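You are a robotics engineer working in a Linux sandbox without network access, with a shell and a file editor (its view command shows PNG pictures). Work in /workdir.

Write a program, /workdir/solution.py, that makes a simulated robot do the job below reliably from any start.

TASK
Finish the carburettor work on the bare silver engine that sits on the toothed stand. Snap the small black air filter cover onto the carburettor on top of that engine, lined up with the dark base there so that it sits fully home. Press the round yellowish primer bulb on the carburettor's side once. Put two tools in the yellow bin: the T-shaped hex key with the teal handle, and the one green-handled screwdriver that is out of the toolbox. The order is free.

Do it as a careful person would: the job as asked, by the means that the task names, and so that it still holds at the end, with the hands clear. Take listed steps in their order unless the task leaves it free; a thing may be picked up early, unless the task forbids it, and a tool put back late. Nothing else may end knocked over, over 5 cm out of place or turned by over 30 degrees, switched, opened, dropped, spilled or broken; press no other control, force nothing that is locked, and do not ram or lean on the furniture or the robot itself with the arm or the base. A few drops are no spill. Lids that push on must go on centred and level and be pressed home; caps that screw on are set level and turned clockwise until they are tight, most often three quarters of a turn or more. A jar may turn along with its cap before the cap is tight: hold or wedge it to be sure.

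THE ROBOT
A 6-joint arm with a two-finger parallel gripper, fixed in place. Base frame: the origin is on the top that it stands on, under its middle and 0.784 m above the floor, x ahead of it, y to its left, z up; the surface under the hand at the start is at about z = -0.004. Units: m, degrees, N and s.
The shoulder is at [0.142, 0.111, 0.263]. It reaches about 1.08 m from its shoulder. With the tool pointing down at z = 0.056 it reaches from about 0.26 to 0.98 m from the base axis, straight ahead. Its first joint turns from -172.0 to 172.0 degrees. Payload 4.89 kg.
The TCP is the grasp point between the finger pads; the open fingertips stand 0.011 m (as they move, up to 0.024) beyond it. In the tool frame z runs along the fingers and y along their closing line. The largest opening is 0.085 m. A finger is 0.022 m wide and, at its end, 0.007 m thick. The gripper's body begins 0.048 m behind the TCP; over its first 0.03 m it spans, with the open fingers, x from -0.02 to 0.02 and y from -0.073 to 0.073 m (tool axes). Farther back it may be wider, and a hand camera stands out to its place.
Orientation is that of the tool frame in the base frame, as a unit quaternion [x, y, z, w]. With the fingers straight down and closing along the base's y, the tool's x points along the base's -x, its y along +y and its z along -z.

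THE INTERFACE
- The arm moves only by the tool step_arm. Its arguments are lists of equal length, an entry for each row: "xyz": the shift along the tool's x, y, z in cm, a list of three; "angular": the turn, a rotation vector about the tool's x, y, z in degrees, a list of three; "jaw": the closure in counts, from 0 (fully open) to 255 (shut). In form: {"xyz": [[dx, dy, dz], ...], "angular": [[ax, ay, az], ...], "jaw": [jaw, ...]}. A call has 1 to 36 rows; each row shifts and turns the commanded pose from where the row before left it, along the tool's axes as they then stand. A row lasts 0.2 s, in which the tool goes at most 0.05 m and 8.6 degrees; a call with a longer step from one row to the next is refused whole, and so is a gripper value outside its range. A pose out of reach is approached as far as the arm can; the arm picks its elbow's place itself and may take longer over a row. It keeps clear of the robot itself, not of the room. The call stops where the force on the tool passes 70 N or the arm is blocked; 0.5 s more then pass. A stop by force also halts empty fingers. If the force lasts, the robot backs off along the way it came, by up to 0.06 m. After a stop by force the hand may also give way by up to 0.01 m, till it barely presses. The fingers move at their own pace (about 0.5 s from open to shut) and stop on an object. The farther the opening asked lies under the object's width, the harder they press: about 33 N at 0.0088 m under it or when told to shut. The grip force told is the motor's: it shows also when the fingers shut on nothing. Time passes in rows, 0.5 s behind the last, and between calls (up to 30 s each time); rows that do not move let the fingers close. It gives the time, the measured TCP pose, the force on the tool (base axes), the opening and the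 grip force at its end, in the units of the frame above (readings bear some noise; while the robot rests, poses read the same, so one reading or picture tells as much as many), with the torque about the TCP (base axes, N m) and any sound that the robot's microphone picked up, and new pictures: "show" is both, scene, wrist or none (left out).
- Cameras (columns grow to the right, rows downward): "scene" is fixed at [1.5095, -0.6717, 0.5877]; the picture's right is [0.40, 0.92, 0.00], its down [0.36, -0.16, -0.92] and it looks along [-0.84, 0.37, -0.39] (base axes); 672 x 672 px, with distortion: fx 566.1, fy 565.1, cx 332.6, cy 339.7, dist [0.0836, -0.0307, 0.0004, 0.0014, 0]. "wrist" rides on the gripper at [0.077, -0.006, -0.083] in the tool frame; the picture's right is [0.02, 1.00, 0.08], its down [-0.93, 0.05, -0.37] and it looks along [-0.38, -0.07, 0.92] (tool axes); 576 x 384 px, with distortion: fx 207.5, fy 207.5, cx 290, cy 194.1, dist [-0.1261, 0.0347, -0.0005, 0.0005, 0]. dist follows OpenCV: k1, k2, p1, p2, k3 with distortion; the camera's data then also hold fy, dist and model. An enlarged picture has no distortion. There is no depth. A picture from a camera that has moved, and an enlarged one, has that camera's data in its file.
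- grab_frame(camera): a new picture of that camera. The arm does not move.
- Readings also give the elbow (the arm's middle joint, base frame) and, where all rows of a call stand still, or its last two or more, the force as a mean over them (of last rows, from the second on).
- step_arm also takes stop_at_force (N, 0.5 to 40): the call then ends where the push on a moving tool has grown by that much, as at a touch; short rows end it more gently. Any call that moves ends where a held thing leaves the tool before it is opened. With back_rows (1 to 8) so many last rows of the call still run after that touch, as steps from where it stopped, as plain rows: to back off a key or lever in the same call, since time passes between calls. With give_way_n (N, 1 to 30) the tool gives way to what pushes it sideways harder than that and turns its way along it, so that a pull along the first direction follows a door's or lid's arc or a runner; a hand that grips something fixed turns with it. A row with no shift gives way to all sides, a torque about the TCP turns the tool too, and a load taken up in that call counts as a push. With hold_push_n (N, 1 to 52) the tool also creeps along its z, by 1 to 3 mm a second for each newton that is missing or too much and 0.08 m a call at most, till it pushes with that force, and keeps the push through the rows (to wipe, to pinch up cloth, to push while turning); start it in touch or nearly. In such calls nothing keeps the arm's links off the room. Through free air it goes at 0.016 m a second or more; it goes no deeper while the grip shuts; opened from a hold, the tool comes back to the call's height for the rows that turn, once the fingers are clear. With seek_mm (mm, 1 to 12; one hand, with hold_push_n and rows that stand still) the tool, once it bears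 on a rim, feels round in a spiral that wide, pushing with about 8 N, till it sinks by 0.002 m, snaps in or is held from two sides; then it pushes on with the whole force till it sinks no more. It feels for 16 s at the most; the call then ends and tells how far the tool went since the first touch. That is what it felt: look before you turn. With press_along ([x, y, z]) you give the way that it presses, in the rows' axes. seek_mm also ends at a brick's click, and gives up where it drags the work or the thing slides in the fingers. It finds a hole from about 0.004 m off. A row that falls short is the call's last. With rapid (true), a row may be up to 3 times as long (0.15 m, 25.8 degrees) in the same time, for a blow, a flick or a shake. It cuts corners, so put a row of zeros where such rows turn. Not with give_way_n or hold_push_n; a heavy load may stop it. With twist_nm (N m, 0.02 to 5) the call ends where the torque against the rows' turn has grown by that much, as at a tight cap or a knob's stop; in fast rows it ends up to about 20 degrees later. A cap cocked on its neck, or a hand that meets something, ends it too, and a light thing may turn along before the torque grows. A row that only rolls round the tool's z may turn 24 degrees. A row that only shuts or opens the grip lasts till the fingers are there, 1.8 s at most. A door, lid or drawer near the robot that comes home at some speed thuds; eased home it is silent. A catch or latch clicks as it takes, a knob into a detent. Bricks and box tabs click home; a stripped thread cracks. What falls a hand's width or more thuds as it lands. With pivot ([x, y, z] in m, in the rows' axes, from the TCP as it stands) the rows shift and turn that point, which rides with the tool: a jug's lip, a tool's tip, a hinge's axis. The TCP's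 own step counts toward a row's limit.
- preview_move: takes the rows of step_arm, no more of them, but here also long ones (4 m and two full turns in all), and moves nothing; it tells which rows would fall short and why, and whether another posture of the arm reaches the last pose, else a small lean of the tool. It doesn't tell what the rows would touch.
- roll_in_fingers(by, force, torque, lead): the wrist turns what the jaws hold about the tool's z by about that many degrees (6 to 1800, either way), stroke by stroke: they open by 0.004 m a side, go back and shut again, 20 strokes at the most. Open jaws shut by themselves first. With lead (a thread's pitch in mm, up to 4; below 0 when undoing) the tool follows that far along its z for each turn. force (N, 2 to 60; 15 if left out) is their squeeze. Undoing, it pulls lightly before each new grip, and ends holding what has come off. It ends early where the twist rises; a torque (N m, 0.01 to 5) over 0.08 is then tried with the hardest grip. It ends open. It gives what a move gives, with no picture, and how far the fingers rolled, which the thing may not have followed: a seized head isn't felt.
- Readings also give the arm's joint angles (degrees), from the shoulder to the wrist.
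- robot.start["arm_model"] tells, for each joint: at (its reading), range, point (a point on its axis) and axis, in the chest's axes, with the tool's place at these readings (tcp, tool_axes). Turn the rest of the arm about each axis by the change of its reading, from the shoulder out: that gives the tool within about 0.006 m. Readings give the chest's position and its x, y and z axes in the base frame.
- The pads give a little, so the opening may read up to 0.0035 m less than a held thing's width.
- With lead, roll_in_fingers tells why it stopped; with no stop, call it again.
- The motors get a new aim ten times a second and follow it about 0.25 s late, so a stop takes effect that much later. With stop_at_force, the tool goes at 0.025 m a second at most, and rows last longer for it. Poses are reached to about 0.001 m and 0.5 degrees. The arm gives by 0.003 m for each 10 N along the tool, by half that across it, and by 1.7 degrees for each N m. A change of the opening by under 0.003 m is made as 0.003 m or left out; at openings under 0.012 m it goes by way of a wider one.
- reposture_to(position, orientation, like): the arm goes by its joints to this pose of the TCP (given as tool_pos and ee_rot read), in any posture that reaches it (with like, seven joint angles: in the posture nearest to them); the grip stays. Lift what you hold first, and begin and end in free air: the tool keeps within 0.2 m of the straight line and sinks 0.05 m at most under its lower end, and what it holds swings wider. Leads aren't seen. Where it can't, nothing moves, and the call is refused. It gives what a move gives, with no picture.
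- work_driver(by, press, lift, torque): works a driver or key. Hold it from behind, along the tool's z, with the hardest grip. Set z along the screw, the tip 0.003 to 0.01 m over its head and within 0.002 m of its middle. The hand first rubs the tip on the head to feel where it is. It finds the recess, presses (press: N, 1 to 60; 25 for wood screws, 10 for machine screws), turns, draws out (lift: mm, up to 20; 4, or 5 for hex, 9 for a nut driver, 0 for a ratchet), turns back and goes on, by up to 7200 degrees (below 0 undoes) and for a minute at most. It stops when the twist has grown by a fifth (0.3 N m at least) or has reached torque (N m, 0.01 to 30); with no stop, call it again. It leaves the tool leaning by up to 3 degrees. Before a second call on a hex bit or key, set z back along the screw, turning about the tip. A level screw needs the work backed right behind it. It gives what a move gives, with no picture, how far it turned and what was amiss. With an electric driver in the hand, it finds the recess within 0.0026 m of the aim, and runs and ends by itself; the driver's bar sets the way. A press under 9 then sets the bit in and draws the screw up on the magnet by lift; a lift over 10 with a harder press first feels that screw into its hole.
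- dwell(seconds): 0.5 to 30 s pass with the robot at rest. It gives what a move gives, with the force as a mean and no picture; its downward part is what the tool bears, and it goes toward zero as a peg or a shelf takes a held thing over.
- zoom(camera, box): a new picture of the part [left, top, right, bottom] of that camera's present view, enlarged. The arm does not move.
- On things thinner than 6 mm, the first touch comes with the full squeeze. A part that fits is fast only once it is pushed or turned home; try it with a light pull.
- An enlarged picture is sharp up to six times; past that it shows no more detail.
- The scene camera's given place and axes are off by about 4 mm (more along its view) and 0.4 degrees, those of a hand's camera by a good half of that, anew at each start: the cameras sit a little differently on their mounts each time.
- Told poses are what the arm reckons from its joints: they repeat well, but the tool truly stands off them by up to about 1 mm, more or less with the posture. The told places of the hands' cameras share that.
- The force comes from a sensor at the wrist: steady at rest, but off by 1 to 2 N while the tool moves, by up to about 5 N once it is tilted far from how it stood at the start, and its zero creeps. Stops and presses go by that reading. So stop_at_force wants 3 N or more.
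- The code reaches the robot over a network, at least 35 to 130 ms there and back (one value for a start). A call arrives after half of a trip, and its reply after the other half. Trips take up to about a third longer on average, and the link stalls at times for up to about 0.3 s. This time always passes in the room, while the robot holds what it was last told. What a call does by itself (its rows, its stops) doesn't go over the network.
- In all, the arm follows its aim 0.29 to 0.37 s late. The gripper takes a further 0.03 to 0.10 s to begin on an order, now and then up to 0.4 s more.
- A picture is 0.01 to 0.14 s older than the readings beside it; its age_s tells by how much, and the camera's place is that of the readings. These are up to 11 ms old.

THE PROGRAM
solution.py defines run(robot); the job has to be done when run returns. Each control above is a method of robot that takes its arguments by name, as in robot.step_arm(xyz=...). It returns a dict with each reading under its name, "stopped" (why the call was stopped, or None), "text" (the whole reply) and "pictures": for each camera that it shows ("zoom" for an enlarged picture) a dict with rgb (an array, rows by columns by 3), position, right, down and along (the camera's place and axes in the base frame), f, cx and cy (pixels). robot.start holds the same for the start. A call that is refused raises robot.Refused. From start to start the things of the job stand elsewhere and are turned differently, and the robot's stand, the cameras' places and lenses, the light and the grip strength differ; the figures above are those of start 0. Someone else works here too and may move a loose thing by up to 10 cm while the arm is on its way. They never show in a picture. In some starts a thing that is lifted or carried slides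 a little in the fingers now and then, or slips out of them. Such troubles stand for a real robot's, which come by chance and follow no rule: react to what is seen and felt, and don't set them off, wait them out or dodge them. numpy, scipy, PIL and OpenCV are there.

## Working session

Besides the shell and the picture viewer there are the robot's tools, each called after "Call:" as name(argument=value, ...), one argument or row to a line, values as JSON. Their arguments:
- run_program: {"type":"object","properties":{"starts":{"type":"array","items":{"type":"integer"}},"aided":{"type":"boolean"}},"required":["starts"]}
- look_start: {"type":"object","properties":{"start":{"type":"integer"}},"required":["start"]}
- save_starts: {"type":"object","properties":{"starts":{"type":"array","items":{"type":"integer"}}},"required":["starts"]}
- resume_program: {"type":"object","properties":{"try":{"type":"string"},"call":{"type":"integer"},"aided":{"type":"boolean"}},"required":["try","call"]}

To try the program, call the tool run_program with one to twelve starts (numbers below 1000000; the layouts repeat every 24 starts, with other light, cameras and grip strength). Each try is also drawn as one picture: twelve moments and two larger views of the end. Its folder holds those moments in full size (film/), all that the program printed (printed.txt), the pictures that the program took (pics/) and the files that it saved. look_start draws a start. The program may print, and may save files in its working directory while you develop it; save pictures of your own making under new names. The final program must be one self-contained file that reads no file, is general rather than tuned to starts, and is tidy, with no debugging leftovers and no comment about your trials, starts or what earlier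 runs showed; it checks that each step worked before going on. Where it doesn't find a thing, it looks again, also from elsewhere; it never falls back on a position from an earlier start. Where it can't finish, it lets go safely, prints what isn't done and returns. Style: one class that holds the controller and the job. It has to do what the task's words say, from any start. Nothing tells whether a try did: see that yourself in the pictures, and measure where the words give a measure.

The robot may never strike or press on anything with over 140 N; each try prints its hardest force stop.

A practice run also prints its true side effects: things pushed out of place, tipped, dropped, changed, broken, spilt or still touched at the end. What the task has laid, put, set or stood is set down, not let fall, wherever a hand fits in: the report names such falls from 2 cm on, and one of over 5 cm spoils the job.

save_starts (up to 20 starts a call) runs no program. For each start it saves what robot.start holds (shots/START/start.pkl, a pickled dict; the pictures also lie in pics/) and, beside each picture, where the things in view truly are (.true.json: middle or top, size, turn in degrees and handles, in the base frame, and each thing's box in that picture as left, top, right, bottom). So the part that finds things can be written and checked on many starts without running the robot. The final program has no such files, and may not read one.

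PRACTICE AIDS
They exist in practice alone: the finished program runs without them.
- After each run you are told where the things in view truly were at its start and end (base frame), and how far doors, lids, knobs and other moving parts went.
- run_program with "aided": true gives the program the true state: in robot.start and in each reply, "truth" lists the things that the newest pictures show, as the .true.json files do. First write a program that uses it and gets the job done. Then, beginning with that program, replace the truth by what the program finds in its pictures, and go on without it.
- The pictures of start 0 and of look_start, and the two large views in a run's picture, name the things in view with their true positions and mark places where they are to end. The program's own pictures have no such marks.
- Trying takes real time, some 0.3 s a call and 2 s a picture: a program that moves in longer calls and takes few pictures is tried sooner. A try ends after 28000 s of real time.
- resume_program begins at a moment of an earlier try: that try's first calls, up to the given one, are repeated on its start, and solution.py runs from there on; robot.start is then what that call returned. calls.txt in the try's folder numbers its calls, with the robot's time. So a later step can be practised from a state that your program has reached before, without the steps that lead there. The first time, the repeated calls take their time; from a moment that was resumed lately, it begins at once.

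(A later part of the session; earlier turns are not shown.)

Call:
run_program(
  starts=[1,2,3,5,8,10,16,18,20,21,22,23],
  aided=true,
)

```text
start 1: the program ran to its end; ended at 79 s after 66 calls; force stops 0; side effects: none; picture: runs/013_start1/film.png
truly, at the start (base frame, m): carburettor middle [0.466, -0.179, 0.261], turned 61.0 degrees; primer bulb middle [0.475, -0.137, 0.257], slid to -0.0 (shut 0.0, open 0.006); four millimetre tee hex key middle [0.791, 0.133, 0.0], turned -75.0 degrees; parts bin middle [0.781, -0.439, 0.058], turned -133.0 degrees; short green screwdriver middle [0.853, -0.21, -0.001], turned -3.0 degrees; stop switch wire middle [0.396, -0.251, 0.203]; spark plug boot middle [0.176, -0.59, 0.152], turned 38.0 degrees; ignition lead middle [0.135, -0.572, 0.133]; engine cover middle [0.212, -0.548, 0.094], turned 38.0 degrees; red stop wire middle [0.127, -0.556, 0.117]; choke lever middle [0.498, -0.199, 0.27], turned to 0.0 degrees (shut 0.0, open 40.0); throttle lever middle [0.443, -0.145, 0.257], turned to -0.0 degrees (shut 0.0, open 60.0); intake block middle [0.46, -0.165, 0.232], turned 61.0 degrees; bare engine middle [0.473, -0.185, 0.196], turned 61.0 degrees; spark plug middle [0.401, -0.126, 0.181], turned 61.0 degrees; red engine middle [0.192, -0.554, 0.053], turned 38.0 degrees
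truly, at the end (base frame, m): carburettor middle [0.466, -0.179, 0.261], turned 61.0 degrees; primer bulb middle [0.475, -0.137, 0.257], slid to -0.0 (shut 0.0, open 0.006); four millimetre tee hex key middle [0.791, 0.133, 0.0], turned -75.0 degrees; parts bin middle [0.781, -0.439, 0.058], turned -133.0 degrees; short green screwdriver middle [0.853, -0.21, -0.001], turned -3.0 degrees; choke lever middle [0.498, -0.199, 0.27], turned to 0.0 degrees (shut 0.0, open 40.0); starter cup middle [0.488, -0.19, 0.193], turned to 0.0 degrees (shut 0.0, open 360.0); bare engine middle [0.473, -0.185, 0.196], turned 61.0 degrees; intake block middle [0.46, -0.165, 0.232], turned 61.0 degrees; stop switch wire middle [0.396, -0.251, 0.203]; sprocket engine stand middle [0.47, -0.17, 0.061], turned 96.0 degrees
truly, parts that move: primer bulb slides from 0 (shut) to 6 (open) mm: -0 at the start, -0 to -0 on the way, -0 at the end; choke lever turns from 0 (shut) to 40 (open) degrees: 0 at the start, 0 to 0 on the way, 0 at the end; throttle lever turns from 0 (shut) to 60 (open) degrees: -0 at the start, -0 to -0 on the way, -0 at the end; starter cup turns from 0 (shut) to 360 (open) degrees: 0 at the start, 0 to 0 on the way, 0 at the end
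az0 -19.553796066209443 [ 0.44306183 -0.13621869  0.1       ]

start 2: the program ran to its end; ended at 80 s after 66 calls; force stops 0; side effects: none; picture: runs/013_start2/film.png
truly, at the start (base frame, m): carburettor middle [0.516, -0.13, 0.269], turned 62.0 degrees; primer bulb middle [0.525, -0.089, 0.266], slid to -0.0 (shut 0.0, open 0.006); four millimetre tee hex key middle [0.759, 0.103, 0.008], turned -86.0 degrees; parts bin middle [0.879, -0.537, 0.061], turned 31.0 degrees; short green screwdriver middle [0.971, -0.234, 0.008], turned -105.0 degrees; left carburettor screw middle [0.516, -0.13, 0.266], turned 62.0 degrees; choke lever middle [0.548, -0.15, 0.278], turned to 0.0 degrees (shut 0.0, open 40.0); right carburettor screw middle [0.503, -0.104, 0.266], turned 62.0 degrees; throttle lever middle [0.493, -0.097, 0.266], turned to -0.0 degrees (shut 0.0, open 60.0); intake block middle [0.51, -0.116, 0.241], turned 62.0 degrees; stop switch wire middle [0.447, -0.203, 0.211]; bare engine middle [0.523, -0.136, 0.205], turned 62.0 degrees; starter cup middle [0.538, -0.141, 0.201], turned to 0.0 degrees (shut 0.0, open 360.0); spark plug middle [0.451, -0.078, 0.189], turned 62.0 degrees; sprocket engine stand middle [0.52, -0.121, 0.07], turned 97.0 degrees
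truly, at the end (base frame, m): carburettor middle [0.516, -0.13, 0.269], turned 62.0 degrees; primer bulb middle [0.525, -0.089, 0.266], slid to -0.0 (shut 0.0, open 0.006); four millimetre tee hex key middle [0.759, 0.103, 0.008], turned -86.0 degrees; parts bin middle [0.879, -0.537, 0.061], turned 31.0 degrees; short green screwdriver middle [0.971, -0.234, 0.008], turned -105.0 degrees; choke lever middle [0.548, -0.15, 0.278], turned to 0.0 degrees (shut 0.0, open 40.0)
truly, parts that move: primer bulb slides from 0 (shut) to 6 (open) mm: -0 at the start, -0 to -0 on the way, -0 at the end; choke lever turns from 0 (shut) to 40 (open) degrees: 0 at the start, 0 to 0 on the way, 0 at the end; throttle lever turns from 0 (shut) to 60 (open) degrees: -0 at the start, -0 to -0 on the way, -0 at the end; starter cup turns from 0 (shut) to 360 (open) degrees: 0 at the start, 0 to 0 on the way, 0 at the end; red pliers handle turns from 0 (shut) to 32 (open) degrees: 0 at the start, 0 to 0 on the way, 0 at the end
az0 -43.489050697768214 [ 0.56673827 -0.48088751  0.1       ]

start 3: the program ran to its end; ended at 75 s after 66 calls; force stops 0; side effects: none; picture: runs/013_start3/film.png
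truly, at the start (base frame, m): carburettor middle [0.79, -0.301, 0.261], turned -84.0 degrees; primer bulb middle [0.807, -0.34, 0.257], slid to -0.0 (shut 0.0, open 0.006); four millimetre tee hex key middle [0.758, -0.713, 0.0], turned -72.0 degrees; parts bin middle [0.291, -0.274, 0.052], turned 63.0 degrees; short green screwdriver middle [0.503, -0.487, -0.001], turned 157.0 degrees; choke lever middle [0.753, -0.302, 0.27], turned to 0.0 degrees (shut 0.0, open 40.0); stop switch wire middle [0.807, -0.202, 0.203]; starter cup middle [0.766, -0.304, 0.193], turned to 0.0 degrees (shut 0.0, open 360.0); intake block middle [0.804, -0.309, 0.232], turned -84.0 degrees; bare engine middle [0.782, -0.3, 0.196], turned -84.0 degrees
truly, at the end (base frame, m): carburettor middle [0.79, -0.301, 0.261], turned -84.0 degrees; primer bulb middle [0.807, -0.34, 0.257], slid to -0.0 (shut 0.0, open 0.006); four millimetre tee hex key middle [0.758, -0.713, 0.0], turned -72.0 degrees; parts bin middle [0.291, -0.274, 0.052], turned 63.0 degrees; short green screwdriver middle [0.503, -0.487, -0.001], turned 157.0 degrees
truly, parts that move: primer bulb slides from 0 (shut) to 6 (open) mm: -0 at the start, -0 to -0 on the way, -0 at the end; choke lever turns from 0 (shut) to 40 (open) degrees: 0 at the start, 0 to 0 on the way, 0 at the end; starter cup turns from 0 (shut) to 360 (open) degrees: 0 at the start, 0 to 0 on the way, 0 at the end; red pliers handle turns from 0 (shut) to 32 (open) degrees: 0 at the start, 0 to 0 on the way, 0 at the end; throttle lever turns from 0 (shut) to 60 (open) degrees: -0 at the start, -0 to -0 on the way, -0 at the end
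az0 -5.451474916210462 [ 0.72623087 -0.0634813   0.1       ]

start 5: the program ran to its end; ended at 81 s after 66 calls; force stops 0; side effects: none; picture: runs/013_start5/film.png
truly, at the start (base frame, m): carburettor middle [0.693, -0.217, 0.26], turned -85.0 degrees; primer bulb middle [0.708, -0.256, 0.257], slid to -0.0 (shut 0.0, open 0.006); four millimetre tee hex key middle [0.595, -0.734, 0.0], turned -103.0 degrees; parts bin middle [0.297, -0.375, 0.058], turned -170.0 degrees; short green screwdriver middle [0.531, -0.314, -0.001], turned -108.0 degrees
truly, at the end (base frame, m): carburettor middle [0.693, -0.217, 0.26], turned -85.0 degrees; primer bulb middle [0.708, -0.256, 0.257], slid to -0.0 (shut 0.0, open 0.006); four millimetre tee hex key middle [0.595, -0.734, 0.0], turned -103.0 degrees; parts bin middle [0.297, -0.375, 0.058], turned -170.0 degrees; short green screwdriver middle [0.531, -0.314, -0.001], turned -108.0 degrees; choke lever middle [0.655, -0.217, 0.269], turned to 0.0 degrees (shut 0.0, open 40.0); oily cotton rag middle [0.567, -0.404, 0.005]; starter cup middle [0.668, -0.219, 0.193], turned to 0.0 degrees (shut 0.0, open 360.0)
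truly, parts that move: primer bulb slides from 0 (shut) to 6 (open) mm: -0 at the start, -0 to -0 on the way, -0 at the end; choke lever turns from 0 (shut) to 40 (open) degrees: 0 at the start, 0 to 0 on the way, 0 at the end; starter cup turns from 0 (shut) to 360 (open) degrees: 0 at the start, 0 to 0 on the way, 0 at the end; throttle lever turns from 0 (shut) to 60 (open) degrees: -0 at the start, -0 to -0 on the way, -0 at the end
az0 -9.449147368128282 [ 0.72359592 -0.1104425   0.1       ]

start 8: the program ran to its end; ended at 75 s after 66 calls; force stops 0; side effects: none; picture: runs/013_start8/film.png
truly, at the start (base frame, m): carburettor middle [0.647, -0.116, 0.261], turned -83.0 degrees; primer bulb middle [0.664, -0.154, 0.257], slid to -0.0 (shut 0.0, open 0.006); four millimetre tee hex key middle [0.691, -0.665, 0.0], turned 143.0 degrees; parts bin middle [0.28, -0.241, 0.059], turned -6.0 degrees; short green screwdriver middle [0.475, -0.441, 0.0], turned -12.0 degrees; choke lever middle [0.609, -0.117, 0.27], turned to 0.0 degrees (shut 0.0, open 40.0); intake block middle [0.66, -0.123, 0.232], turned -83.0 degrees; starter cup middle [0.622, -0.119, 0.193], turned to 0.0 degrees (shut 0.0, open 360.0); bare engine middle [0.638, -0.115, 0.196], turned -83.0 degrees; stop switch wire middle [0.662, -0.016, 0.203]; sprocket engine stand middle [0.649, -0.125, 0.061], turned -48.0 degrees
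truly, at the end (base frame, m): carburettor middle [0.647, -0.116, 0.261], turned -83.0 degrees; primer bulb middle [0.664, -0.154, 0.257], slid to -0.0 (shut 0.0, open 0.006); four millimetre tee hex key middle [0.691, -0.665, 0.0], turned 143.0 degrees; parts bin middle [0.28, -0.241, 0.059], turned -6.0 degrees; short green screwdriver middle [0.475, -0.441, 0.0], turned -12.0 degrees; choke lever middle [0.609, -0.117, 0.27], turned to 0.0 degrees (shut 0.0, open 40.0); starter cup middle [0.622, -0.119, 0.193], turned to 0.0 degrees (shut 0.0, open 360.0); oily cotton rag middle [0.53, -0.308, 0.006]; intake block middle [0.66, -0.123, 0.232], turned -83.0 degrees; bare engine middle [0.638, -0.115, 0.196], turned -83.0 degrees
truly, parts that move: primer bulb slides from 0 (shut) to 6 (open) mm: -0 at the start, -0 to -0 on the way, -0 at the end; choke lever turns from 0 (shut) to 40 (open) degrees: 0 at the start, 0 to 0 on the way, 0 at the end; starter cup turns from 0 (shut) to 360 (open) degrees: 0 at the start, 0 to 0 on the way, 0 at the end; throttle lever turns from 0 (shut) to 60 (open) degrees: -0 at the start, -0 to -0 on the way, -0 at the end
az0 -4.730788490525928 [ 0.75583831 -0.05768478  0.1       ]

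start 10: the program ran to its end; ended at 75 s after 66 calls; force stops 0; side effects: none; picture: runs/013_start10/film.png
truly, at the start (base frame, m): carburettor middle [0.419, -0.61, 0.268], turned -122.0 degrees; primer bulb middle [0.408, -0.651, 0.264], slid to -0.0 (shut 0.0, open 0.006); four millimetre tee hex key middle [0.174, -1.061, 0.007], turned -55.0 degrees; parts bin middle [0.068, -0.503, 0.057], turned -7.0 degrees; short green screwdriver middle [0.183, -0.482, 0.007], turned -99.0 degrees
truly, at the end (base frame, m): carburettor middle [0.419, -0.61, 0.268], turned -122.0 degrees; primer bulb middle [0.408, -0.651, 0.264], slid to -0.0 (shut 0.0, open 0.006); four millimetre tee hex key middle [0.174, -1.061, 0.007], turned -55.0 degrees; parts bin middle [0.068, -0.503, 0.057], turned -7.0 degrees; short green screwdriver middle [0.183, -0.482, 0.007], turned -99.0 degrees; starter cup middle [0.398, -0.598, 0.2], turned to 0.0 degrees (shut 0.0, open 360.0); intake block middle [0.425, -0.624, 0.239], turned -122.0 degrees; bare engine middle [0.412, -0.604, 0.204], turned -122.0 degrees; oily cotton rag middle [0.207, -0.687, 0.013]; throttle lever middle [0.441, -0.645, 0.264], turned to -0.0 degrees (shut 0.0, open 60.0); sprocket engine stand middle [0.414, -0.619, 0.068], turned -87.0 degrees; stop switch wire middle [0.493, -0.542, 0.21]
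truly, parts that move: primer bulb slides from 0 (shut) to 6 (open) mm: -0 at the start, -0 to -0 on the way, -0 at the end; choke lever turns from 0 (shut) to 40 (open) degrees: 0 at the start, 0 to 0 on the way, 0 at the end; starter cup turns from 0 (shut) to 360 (open) degrees: 0 at the start, 0 to 0 on the way, 0 at the end; throttle lever turns from 0 (shut) to 60 (open) degrees: -0 at the start, -0 to -0 on the way, -0 at the end
az0 -75.91932317198143 [ 0.19020842 -0.51972105  0.1       ]

start 16: the program ran to its end; ended at 81 s after 66 calls; force stops 0; side effects: none; picture: runs/013_start16/film.png
truly, at the start (base frame, m): carburettor middle [0.427, -0.193, 0.263], turned 55.0 degrees; primer bulb middle [0.44, -0.152, 0.26], slid to -0.0 (shut 0.0, open 0.006); four millimetre tee hex key middle [0.468, 0.133, 0.003], turned 107.0 degrees; parts bin middle [0.674, -0.38, 0.053], turned -156.0 degrees; short green screwdriver middle [0.657, 0.003, 0.002], turned -57.0 degrees; right carburettor screw middle [0.417, -0.164, 0.26], turned 55.0 degrees; throttle lever middle [0.408, -0.156, 0.26], turned to -0.0 degrees (shut 0.0, open 60.0); choke lever middle [0.456, -0.217, 0.272], turned to 0.0 degrees (shut 0.0, open 40.0); left carburettor screw middle [0.427, -0.192, 0.26], turned 55.0 degrees; intake block middle [0.422, -0.178, 0.235], turned 55.0 degrees; starter cup middle [0.448, -0.206, 0.196], turned to 0.0 degrees (shut 0.0, open 360.0); bare engine middle [0.433, -0.199, 0.199], turned 55.0 degrees; spark plug middle [0.369, -0.132, 0.184], turned 55.0 degrees; stop switch wire middle [0.349, -0.256, 0.206]; sprocket engine stand middle [0.432, -0.184, 0.064], turned 90.0 degrees; ignition lead middle [0.544, 0.219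, 0.125]
truly, at the end (base frame, m): carburettor middle [0.427, -0.193, 0.263], turned 55.0 degrees; four millimetre tee hex key middle [0.468, 0.133, 0.003], turned 107.0 degrees; parts bin middle [0.674, -0.38, 0.053], turned -156.0 degrees; short green screwdriver middle [0.657, 0.003, 0.002], turned -57.0 degrees; choke lever middle [0.456, -0.217, 0.272], turned to 0.0 degrees (shut 0.0, open 40.0); starter cup middle [0.448, -0.206, 0.196], turned to 0.0 degrees (shut 0.0, open 360.0); intake block middle [0.422, -0.178, 0.235], turned 55.0 degrees; bare engine middle [0.433, -0.199, 0.199], turned 55.0 degrees; sprocket engine stand middle [0.432, -0.184, 0.064], turned 90.0 degrees; stop switch wire middle [0.349, -0.256, 0.206]; oily cotton rag middle [0.643, -0.129, 0.008]
truly, parts that move: primer bulb slides from 0 (shut) to 6 (open) mm: -0 at the start, -0 to -0 on the way, -0 at the end; throttle lever turns from 0 (shut) to 60 (open) degrees: -0 at the start, -0 to -0 on the way, -0 at the end; choke lever turns from 0 (shut) to 40 (open) degrees: 0 at the start, 0 to 0 on the way, 0 at the end; starter cup turns from 0 (shut) to 360 (open) degrees: 0 at the start, 0 to 0 on the way, 0 at the end
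az0 -16.819697877968068 [ 0.4364443  -0.11369647  0.1       ]

start 18: the program ran to its end; ended at 74 s after 66 calls; force stops 0; side effects: none; picture: runs/013_start18/film.png
truly, at the start (base frame, m): carburettor middle [0.35, -0.81, 0.262], turned -130.0 degrees; primer bulb middle [0.334, -0.849, 0.258], slid to -0.0 (shut 0.0, open 0.006); four millimetre tee hex key middle [0.033, -1.108, 0.001], turned -108.0 degrees; parts bin middle [0.1, -0.329, 0.05], turned 83.0 degrees; short green screwdriver middle [0.145, -0.731, 0.001], turned -143.0 degrees
truly, at the end (base frame, m): carburettor middle [0.35, -0.81, 0.262], turned -130.0 degrees; primer bulb middle [0.334, -0.849, 0.258], slid to -0.0 (shut 0.0, open 0.006); four millimetre tee hex key middle [0.033, -1.108, 0.001], turned -108.0 degrees; parts bin middle [0.1, -0.329, 0.05], turned 83.0 degrees; short green screwdriver middle [0.145, -0.731, 0.001], turned -143.0 degrees
truly, parts that move: primer bulb slides from 0 (shut) to 6 (open) mm: -0 at the start, -0 to -0 on the way, -0 at the end; choke lever turns from 0 (shut) to 40 (open) degrees: 0 at the start, 0 to 0 on the way, 0 at the end; red pliers handle turns from 0 (shut) to 32 (open) degrees: 0 at the start, 0 to 0 on the way, 0 at the end; starter cup turns from 0 (shut) to 360 (open) degrees: 0 at the start, 0 to 0 on the way, 0 at the end; throttle lever turns from 0 (shut) to 60 (open) degrees: -0 at the start, -0 to -0 on the way, -0 at the end
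az0 -56.48104351940879 [ 0.56313964 -0.7595149   0.1       ]

start 20: the program ran to its end; ended at 72 s after 66 calls; force stops 0; side effects: none; picture: runs/013_start20/film.png
truly, at the start (base frame, m): carburettor middle [0.851, -0.231, 0.269], turned -75.0 degrees; primer bulb middle [0.874, -0.267, 0.266], slid to -0.0 (shut 0.0, open 0.006); four millimetre tee hex key middle [0.717, -0.617, 0.009], turned -44.0 degrees; parts bin middle [0.467, -0.394, 0.061], turned -68.0 degrees; short green screwdriver middle [0.71, -0.3, 0.008], turned -58.0 degrees; choke lever middle [0.814, -0.238, 0.278], turned to 0.0 degrees (shut 0.0, open 40.0); stop switch wire middle [0.851, -0.131, 0.212]; tin lid middle [0.542, 0.207, 0.095], turned -25.0 degrees
truly, at the end (base frame, m): carburettor middle [0.851, -0.231, 0.269], turned -75.0 degrees; primer bulb middle [0.874, -0.267, 0.266], slid to -0.0 (shut 0.0, open 0.006); four millimetre tee hex key middle [0.717, -0.617, 0.009], turned -44.0 degrees; parts bin middle [0.467, -0.394, 0.061], turned -68.0 degrees; short green screwdriver middle [0.71, -0.3, 0.008], turned -58.0 degrees; choke lever middle [0.814, -0.238, 0.278], turned to 0.0 degrees (shut 0.0, open 40.0); starter cup middle [0.827, -0.238, 0.202], turned to 0.0 degrees (shut 0.0, open 360.0)
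truly, parts that move: primer bulb slides from 0 (shut) to 6 (open) mm: -0 at the start, -0 to -0 on the way, -0 at the end; choke lever turns from 0 (shut) to 40 (open) degrees: 0 at the start, 0 to 0 on the way, 0 at the end; teal pliers handle turns from 0 (shut) to 32 (open) degrees: -0 at the start, -0 to -0 on the way, -0 at the end; red pliers handle turns from 0 (shut) to 32 (open) degrees: 0 at the start, 0 to 0 on the way, 0 at the end; starter cup turns from 0 (shut) to 360 (open) degrees: 0 at the start, 0 to 0 on the way, 0 at the end; throttle lever turns from 0 (shut) to 60 (open) degrees: -0 at the start, -0 to -0 on the way, -0 at the end
az0 -2.0432183494038796 [ 0.72566879 -0.02374841  0.1       ]

start 21: the program ran to its end; ended at 83 s after 66 calls; force stops 0; side effects: none; picture: runs/013_start21/film.png
truly, at the start (base frame, m): carburettor middle [0.478, -0.271, 0.269], turned 48.0 degrees; primer bulb middle [0.496, -0.233, 0.266], slid to -0.0 (shut 0.0, open 0.006); four millimetre tee hex key middle [0.768, -0.031, 0.009], turned 171.0 degrees; parts bin middle [0.749, -0.719, 0.063], turned -54.0 degrees; short green screwdriver middle [0.678, -0.344, 0.008], turned -139.0 degrees; choke lever middle [0.504, -0.298, 0.278], turned to 0.0 degrees (shut 0.0, open 40.0); intake block middle [0.475, -0.256, 0.241], turned 48.0 degrees; starter cup middle [0.497, -0.287, 0.202], turned to 0.0 degrees (shut 0.0, open 360.0); bare engine middle [0.483, -0.278, 0.205], turned 48.0 degrees; ignition lead middle [0.64, 0.125, 0.131]; spark plug boot middle [0.675, 0.151, 0.153], turned 103.0 degrees; sprocket engine stand middle [0.484, -0.263, 0.07], turned 83.0 degrees; spare engine spark plug middle [0.677, 0.157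, 0.132], turned 103.0 degrees; stop switch wire middle [0.394, -0.325, 0.212]; spare engine cover screw middle [0.651, 0.198, 0.137], turned 103.0 degrees; second engine cover middle [0.649, 0.211, 0.108], turned 103.0 degrees
truly, at the end (base frame, m): carburettor middle [0.478, -0.271, 0.269], turned 48.0 degrees; primer bulb middle [0.496, -0.233, 0.266], slid to -0.0 (shut 0.0, open 0.006); four millimetre tee hex key middle [0.768, -0.031, 0.009], turned 171.0 degrees; parts bin middle [0.749, -0.719, 0.063], turned -54.0 degrees; short green screwdriver middle [0.678, -0.344, 0.008], turned -139.0 degrees; choke lever middle [0.504, -0.298, 0.278], turned to 0.0 degrees (shut 0.0, open 40.0); starter cup middle [0.497, -0.287, 0.202], turned to 0.0 degrees (shut 0.0, open 360.0); stop switch wire middle [0.394, -0.325, 0.212]; bare engine middle [0.483, -0.278, 0.205], turned 48.0 degrees; intake block middle [0.475, -0.256, 0.241], turned 48.0 degrees; sprocket engine stand middle [0.484, -0.263, 0.07], turned 83.0 degrees
truly, parts that move: primer bulb slides from 0 (shut) to 6 (open) mm: -0 at the start, -0 to -0 on the way, -0 at the end; choke lever turns from 0 (shut) to 40 (open) degrees: 0 at the start, 0 to 0 on the way, 0 at the end; starter cup turns from 0 (shut) to 360 (open) degrees: 0 at the start, 0 to 0 on the way, 0 at the end; throttle lever turns from 0 (shut) to 60 (open) degrees: -0 at the start, -0 to -0 on the way, -0 at the end
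az0 -38.01848647171409 [ 0.49400309 -0.33940594  0.1       ]

start 22: the program ran to its end; ended at 83 s after 66 calls; force stops 0; side effects: none; picture: runs/013_start22/film.png
truly, at the start (base frame, m): carburettor middle [0.482, -0.22, 0.268], turned 54.0 degrees; primer bulb middle [0.496, -0.18, 0.264], slid to -0.0 (shut 0.0, open 0.006); four millimetre tee hex key middle [0.739, 0.027, 0.007], turned -10.0 degrees; parts bin middle [0.846, -0.695, 0.065], turned -57.0 degrees; short green screwdriver middle [0.877, -0.215, 0.006], turned -24.0 degrees; ignition lead middle [0.604, 0.19, 0.129]; spark plug boot middle [0.637, 0.218, 0.151], turned 109.0 degrees; throttle lever middle [0.463, -0.184, 0.264], turned to -0.0 degrees (shut 0.0, open 60.0); right carburettor screw middle [0.472, -0.192, 0.264], turned 54.0 degrees; spare engine spark plug middle [0.639, 0.225, 0.131], turned 109.0 degrees; second engine cover middle [0.606, 0.277, 0.106], turned 109.0 degrees; left carburettor screw middle [0.482, -0.22, 0.264], turned 54.0 degrees; spark plug middle [0.424, -0.159, 0.188], turned 54.0 degrees; intake block middle [0.477, -0.206, 0.239], turned 54.0 degrees; choke lever middle [0.51, -0.245, 0.277], turned to 0.0 degrees (shut 0.0, open 40.0); spare red engine middle [0.602, 0.264, 0.067], turned 109.0 degrees
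truly, at the end (base frame, m): carburettor middle [0.482, -0.22, 0.268], turned 54.0 degrees; primer bulb middle [0.496, -0.18, 0.264], slid to -0.0 (shut 0.0, open 0.006); four millimetre tee hex key middle [0.739, 0.027, 0.007], turned -10.0 degrees; parts bin middle [0.846, -0.695, 0.065], turned -57.0 degrees; short green screwdriver middle [0.877, -0.215, 0.006], turned -24.0 degrees; choke lever middle [0.51, -0.245, 0.277], turned to 0.0 degrees (shut 0.0, open 40.0); starter cup middle [0.502, -0.235, 0.2], turned to -0.0 degrees (shut 0.0, open 360.0)
truly, parts that move: primer bulb slides from 0 (shut) to 6 (open) mm: -0 at the start, -0 to -0 on the way, -0 at the end; throttle lever turns from 0 (shut) to 60 (open) degrees: -0 at the start, -0 to -0 on the way, -0 at the end; choke lever turns from 0 (shut) to 40 (open) degrees: 0 at the start, 0 to 0 on the way, 0 at the end; starter cup turns from 0 (shut) to 360 (open) degrees: -0 at the start, -0 to -0 on the way, -0 at the end; red pliers handle turns from 0 (shut) to 32 (open) degrees: 0 at the start, 0 to 0 on the way, 0 at the end
az0 -69.67548285382516 [ 0.26983644 -0.56688646  0.1       ]

start 23: the program ran to its end; ended at 70 s after 60 calls; force stops 0; side effects: none; picture: runs/013_start23/film.png
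truly, at the start (base frame, m): carburettor middle [0.111, -0.767, 0.268], turned 94.0 degrees; primer bulb middle [0.095, -0.728, 0.264], slid to -0.0 (shut 0.0, open 0.006); four millimetre tee hex key middle [0.188, -0.262, 0.007], turned 65.0 degrees; parts bin middle [0.647, -0.835, 0.066], turned 89.0 degrees; short green screwdriver middle [0.379, -0.488, 0.007], turned 89.0 degrees; right carburettor screw middle [0.085, -0.752, 0.265], turned 94.0 degrees; throttle lever middle [0.073, -0.751, 0.264], turned to -0.0 degrees (shut 0.0, open 60.0); choke lever middle [0.148, -0.768, 0.277], turned to 0.0 degrees (shut 0.0, open 40.0); left carburettor screw middle [0.11, -0.767, 0.265], turned 94.0 degrees; intake block middle [0.098, -0.759, 0.239], turned 94.0 degrees; starter cup middle [0.135, -0.765, 0.2], turned to 0.0 degrees (shut 0.0, open 360.0); spark plug boot middle [-0.052, -0.331, 0.152], turned 149.0 degrees; bare engine middle [0.12, -0.768, 0.204], turned 94.0 degrees; ignition lead middle [-0.059, -0.374, 0.129]; spark plug middle [0.027, -0.757, 0.188], turned 94.0 degrees
truly, at the end (base frame, m): carburettor middle [0.111, -0.767, 0.268], turned 94.0 degrees; four millimetre tee hex key middle [0.188, -0.262, 0.007], turned 65.0 degrees; parts bin middle [0.647, -0.835, 0.066], turned 89.0 degrees; short green screwdriver middle [0.379, -0.488, 0.007], turned 89.0 degrees; starter cup middle [0.135, -0.765, 0.2], turned to 0.0 degrees (shut 0.0, open 360.0); oily cotton rag middle [0.238, -0.582, 0.013]
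truly, parts that move: primer bulb slides from 0 (shut) to 6 (open) mm: -0 at the start, -0 to -0 on the way, -0 at the end; throttle lever turns from 0 (shut) to 60 (open) degrees: -0 at the start, -0 to -0 on the way, -0 at the end; choke lever turns from 0 (shut) to 40 (open) degrees: 0 at the start, 0 to 0 on the way, 0 at the end; starter cup turns from 0 (shut) to 360 (open) degrees: 0 at the start, 0 to 0 on the way, 0 at the end
az0 -47.07966453590486 [ 0.45027573 -0.41968789  0.1       ]
no view [ 0.08268385 -0.97849041  0.012     ]
```

```bash
cd /workdir && ls && ls src && cat src/a_head.py src/b_vision.py
```

```text
dev.py
explore_lib.py
m.py
mont.py
pics
rect.py
rel.py
runs
shots
solution.py
src
start0
tr.py
v
a_head.py
b_vision.py
c_motion.py
d_cam.py
x_collect.py
"""Carburettor job: two tools into the yellow bin, primer bulb pressed, filter cover snapped on."""
from itertools import product
from types import SimpleNamespace

import cv2
import numpy as np
from scipy import ndimage
from scipy.optimize import least_squares
from scipy.spatial import cKDTree
from scipy.spatial.transform import Rotation

MM = 0.001
UP = np.array([0.0, 0.0, 1.0])


# ---------------------------------------------------------------- geometry

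def unit(v):
    return v / np.linalg.norm(v, axis=-1, keepdims=True)


def turn(vector):
    """Rotation matrix of a rotation vector."""
    return Rotation.from_rotvec(vector).as_matrix()


def about_z(angle):
    return turn(np.multiply.outer(angle, UP))


def hand_axes(yaw, pitch=0.0, roll=0.0):
    """Fingers down and the tool's x along yaw; then leaned about the tool's x and y."""
    return about_z(yaw) @ turn([np.pi + roll, 0, 0]) @ turn([0, pitch, 0])


def heading(v):
    return np.arctan2(v[..., 1], v[..., 0])


def along_line(corners, step):
    """Evenly spaced points on a polyline."""
    corners = np.asarray(corners, float)
    run = np.r_[0, np.cumsum(np.linalg.norm(np.diff(corners, axis=0), axis=1))]
    at = np.linspace(0, run[-1], max(2, int(run[-1] / step) + 1))
    return np.stack([np.interp(at, run, column) for column in corners.T], axis=1)


def tip_reach(opening):
    """How far the fingertips stand beyond the TCP at this opening."""
    return np.interp(opening / MM, [0, 18, 31, 45, 58, 72, 85], [23.4, 23.7, 22.9, 21.2, 18.9, 15, 10.5]) * MM


# ---------------------------------------------------------------- pictures

def make_view(picture, balance):
    """A picture without lens distortion and colour cast, with its camera's data."""
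    rgb = np.clip(picture["rgb"] * balance, 0, 255).astype(np.uint8)
    f, centre = picture["f"], np.array([picture["cx"], picture["cy"]])
    if picture.get("dist") is not None:
        lens = np.array([[f, 0, centre[0]], [0, picture.get("fy", f), centre[1]], [0, 0, 1]])
        plain = np.array([[f, 0, centre[0]], [0, f, centre[1]], [0, 0, 1]])
        rgb = cv2.undistort(rgb, lens, np.array(picture["dist"], float), None, plain)
    axes = np.array([picture["right"], picture["down"], picture["along"]], float).T
    return SimpleNamespace(rgb=rgb, f=f, centre=centre, pos=np.array(picture["position"], float), axes=axes,
                           open=np.ones(rgb.shape[:2], np.uint8))


def remounted(view, mount):
    """The view with its camera shifted by mount[:3] and turned by mount[3:], in its own axes."""
    return SimpleNamespace(**{**vars(view), "pos": view.pos + view.axes @ mount[:3], "axes": view.axes @ turn(mount[3:])})


def grey_balance(rgb):
    """Channel gains that make the dull parts of a picture grey."""
    pixels = rgb.reshape(-1, 3)[::7].astype(float)
    pixels = pixels[(pixels.min(1) > 45) & (pixels.max(1) < 240)]
    gains = np.ones(3)
    for _ in range(3):
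        even = pixels * gains
        dull = even[np.ptp(even, axis=1) < 0.2 * even.max(1)]
        if len(dull):
            gains /= np.median(dull / dull.mean(1, keepdims=True), axis=0)
    return gains


def project(view, points):
    local = (points - view.pos) @ view.axes
    return view.f * local[..., :2] / np.maximum(local[..., 2:], 1e-3) + view.centre


def rays(view, pixels):
    flat = (np.asarray(pixels, float) - view.centre) / view.f
    return np.concatenate([flat, np.ones_like(flat[..., :1])], -1) @ view.axes.T


def on_level(view, pixels, height):
    """Where the pixels' rays meet a level plane."""
    ray = rays(view, pixels)
    return view.pos + ray * (height - view.pos[2]) / np.minimum(ray[..., 2:], -1e-3)


def sample(image, pixels, order=cv2.INTER_LINEAR):
    """The image at a 2-D array of pixel positions; zero outside it."""
    return cv2.remap(image, np.clip(pixels, -9, 9999).astype(np.float32), None, order)


def stereo_points(left, right):
    """The points that two views a few centimetres apart both show."""
    base = right.pos - left.pos
    x = unit(base)
    y = unit(np.cross(left.axes[:, 2], x))
    common = SimpleNamespace(f=left.f, centre=left.centre, axes=np.stack([x, y, np.cross(x, y)], 1))
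    rows, columns = np.indices(left.open.shape)
    ray = rays(common, np.stack([columns, rows], -1))
    seen = [project(view, view.pos + ray) for view in (left, right)]
    images = [np.pad(sample(view.rgb, at), ((0, 0), (80, 0), (0, 0))) for view, at in zip((left, right), seen)]
    matcher = cv2.StereoSGBM_create(0, 80, 5, P1=300, P2=1500, disp12MaxDiff=1, preFilterCap=63, uniquenessRatio=20,
                                    speckleWindowSize=80, speckleRange=1, mode=cv2.STEREO_SGBM_MODE_HH)
    shift = matcher.compute(*images)[:, 80:] / 16
    free = [sample(view.open, at, cv2.INTER_NEAREST) > 0 for view, at in zip((left, right), seen)]
    good = (shift > 4) & (columns > shift + 2) & free[0] & free[1][rows, np.clip(columns - shift, 0, columns).astype(int)]
    return left.pos + ray[good] * (left.f * np.linalg.norm(base) / shift[good])[:, None]
```

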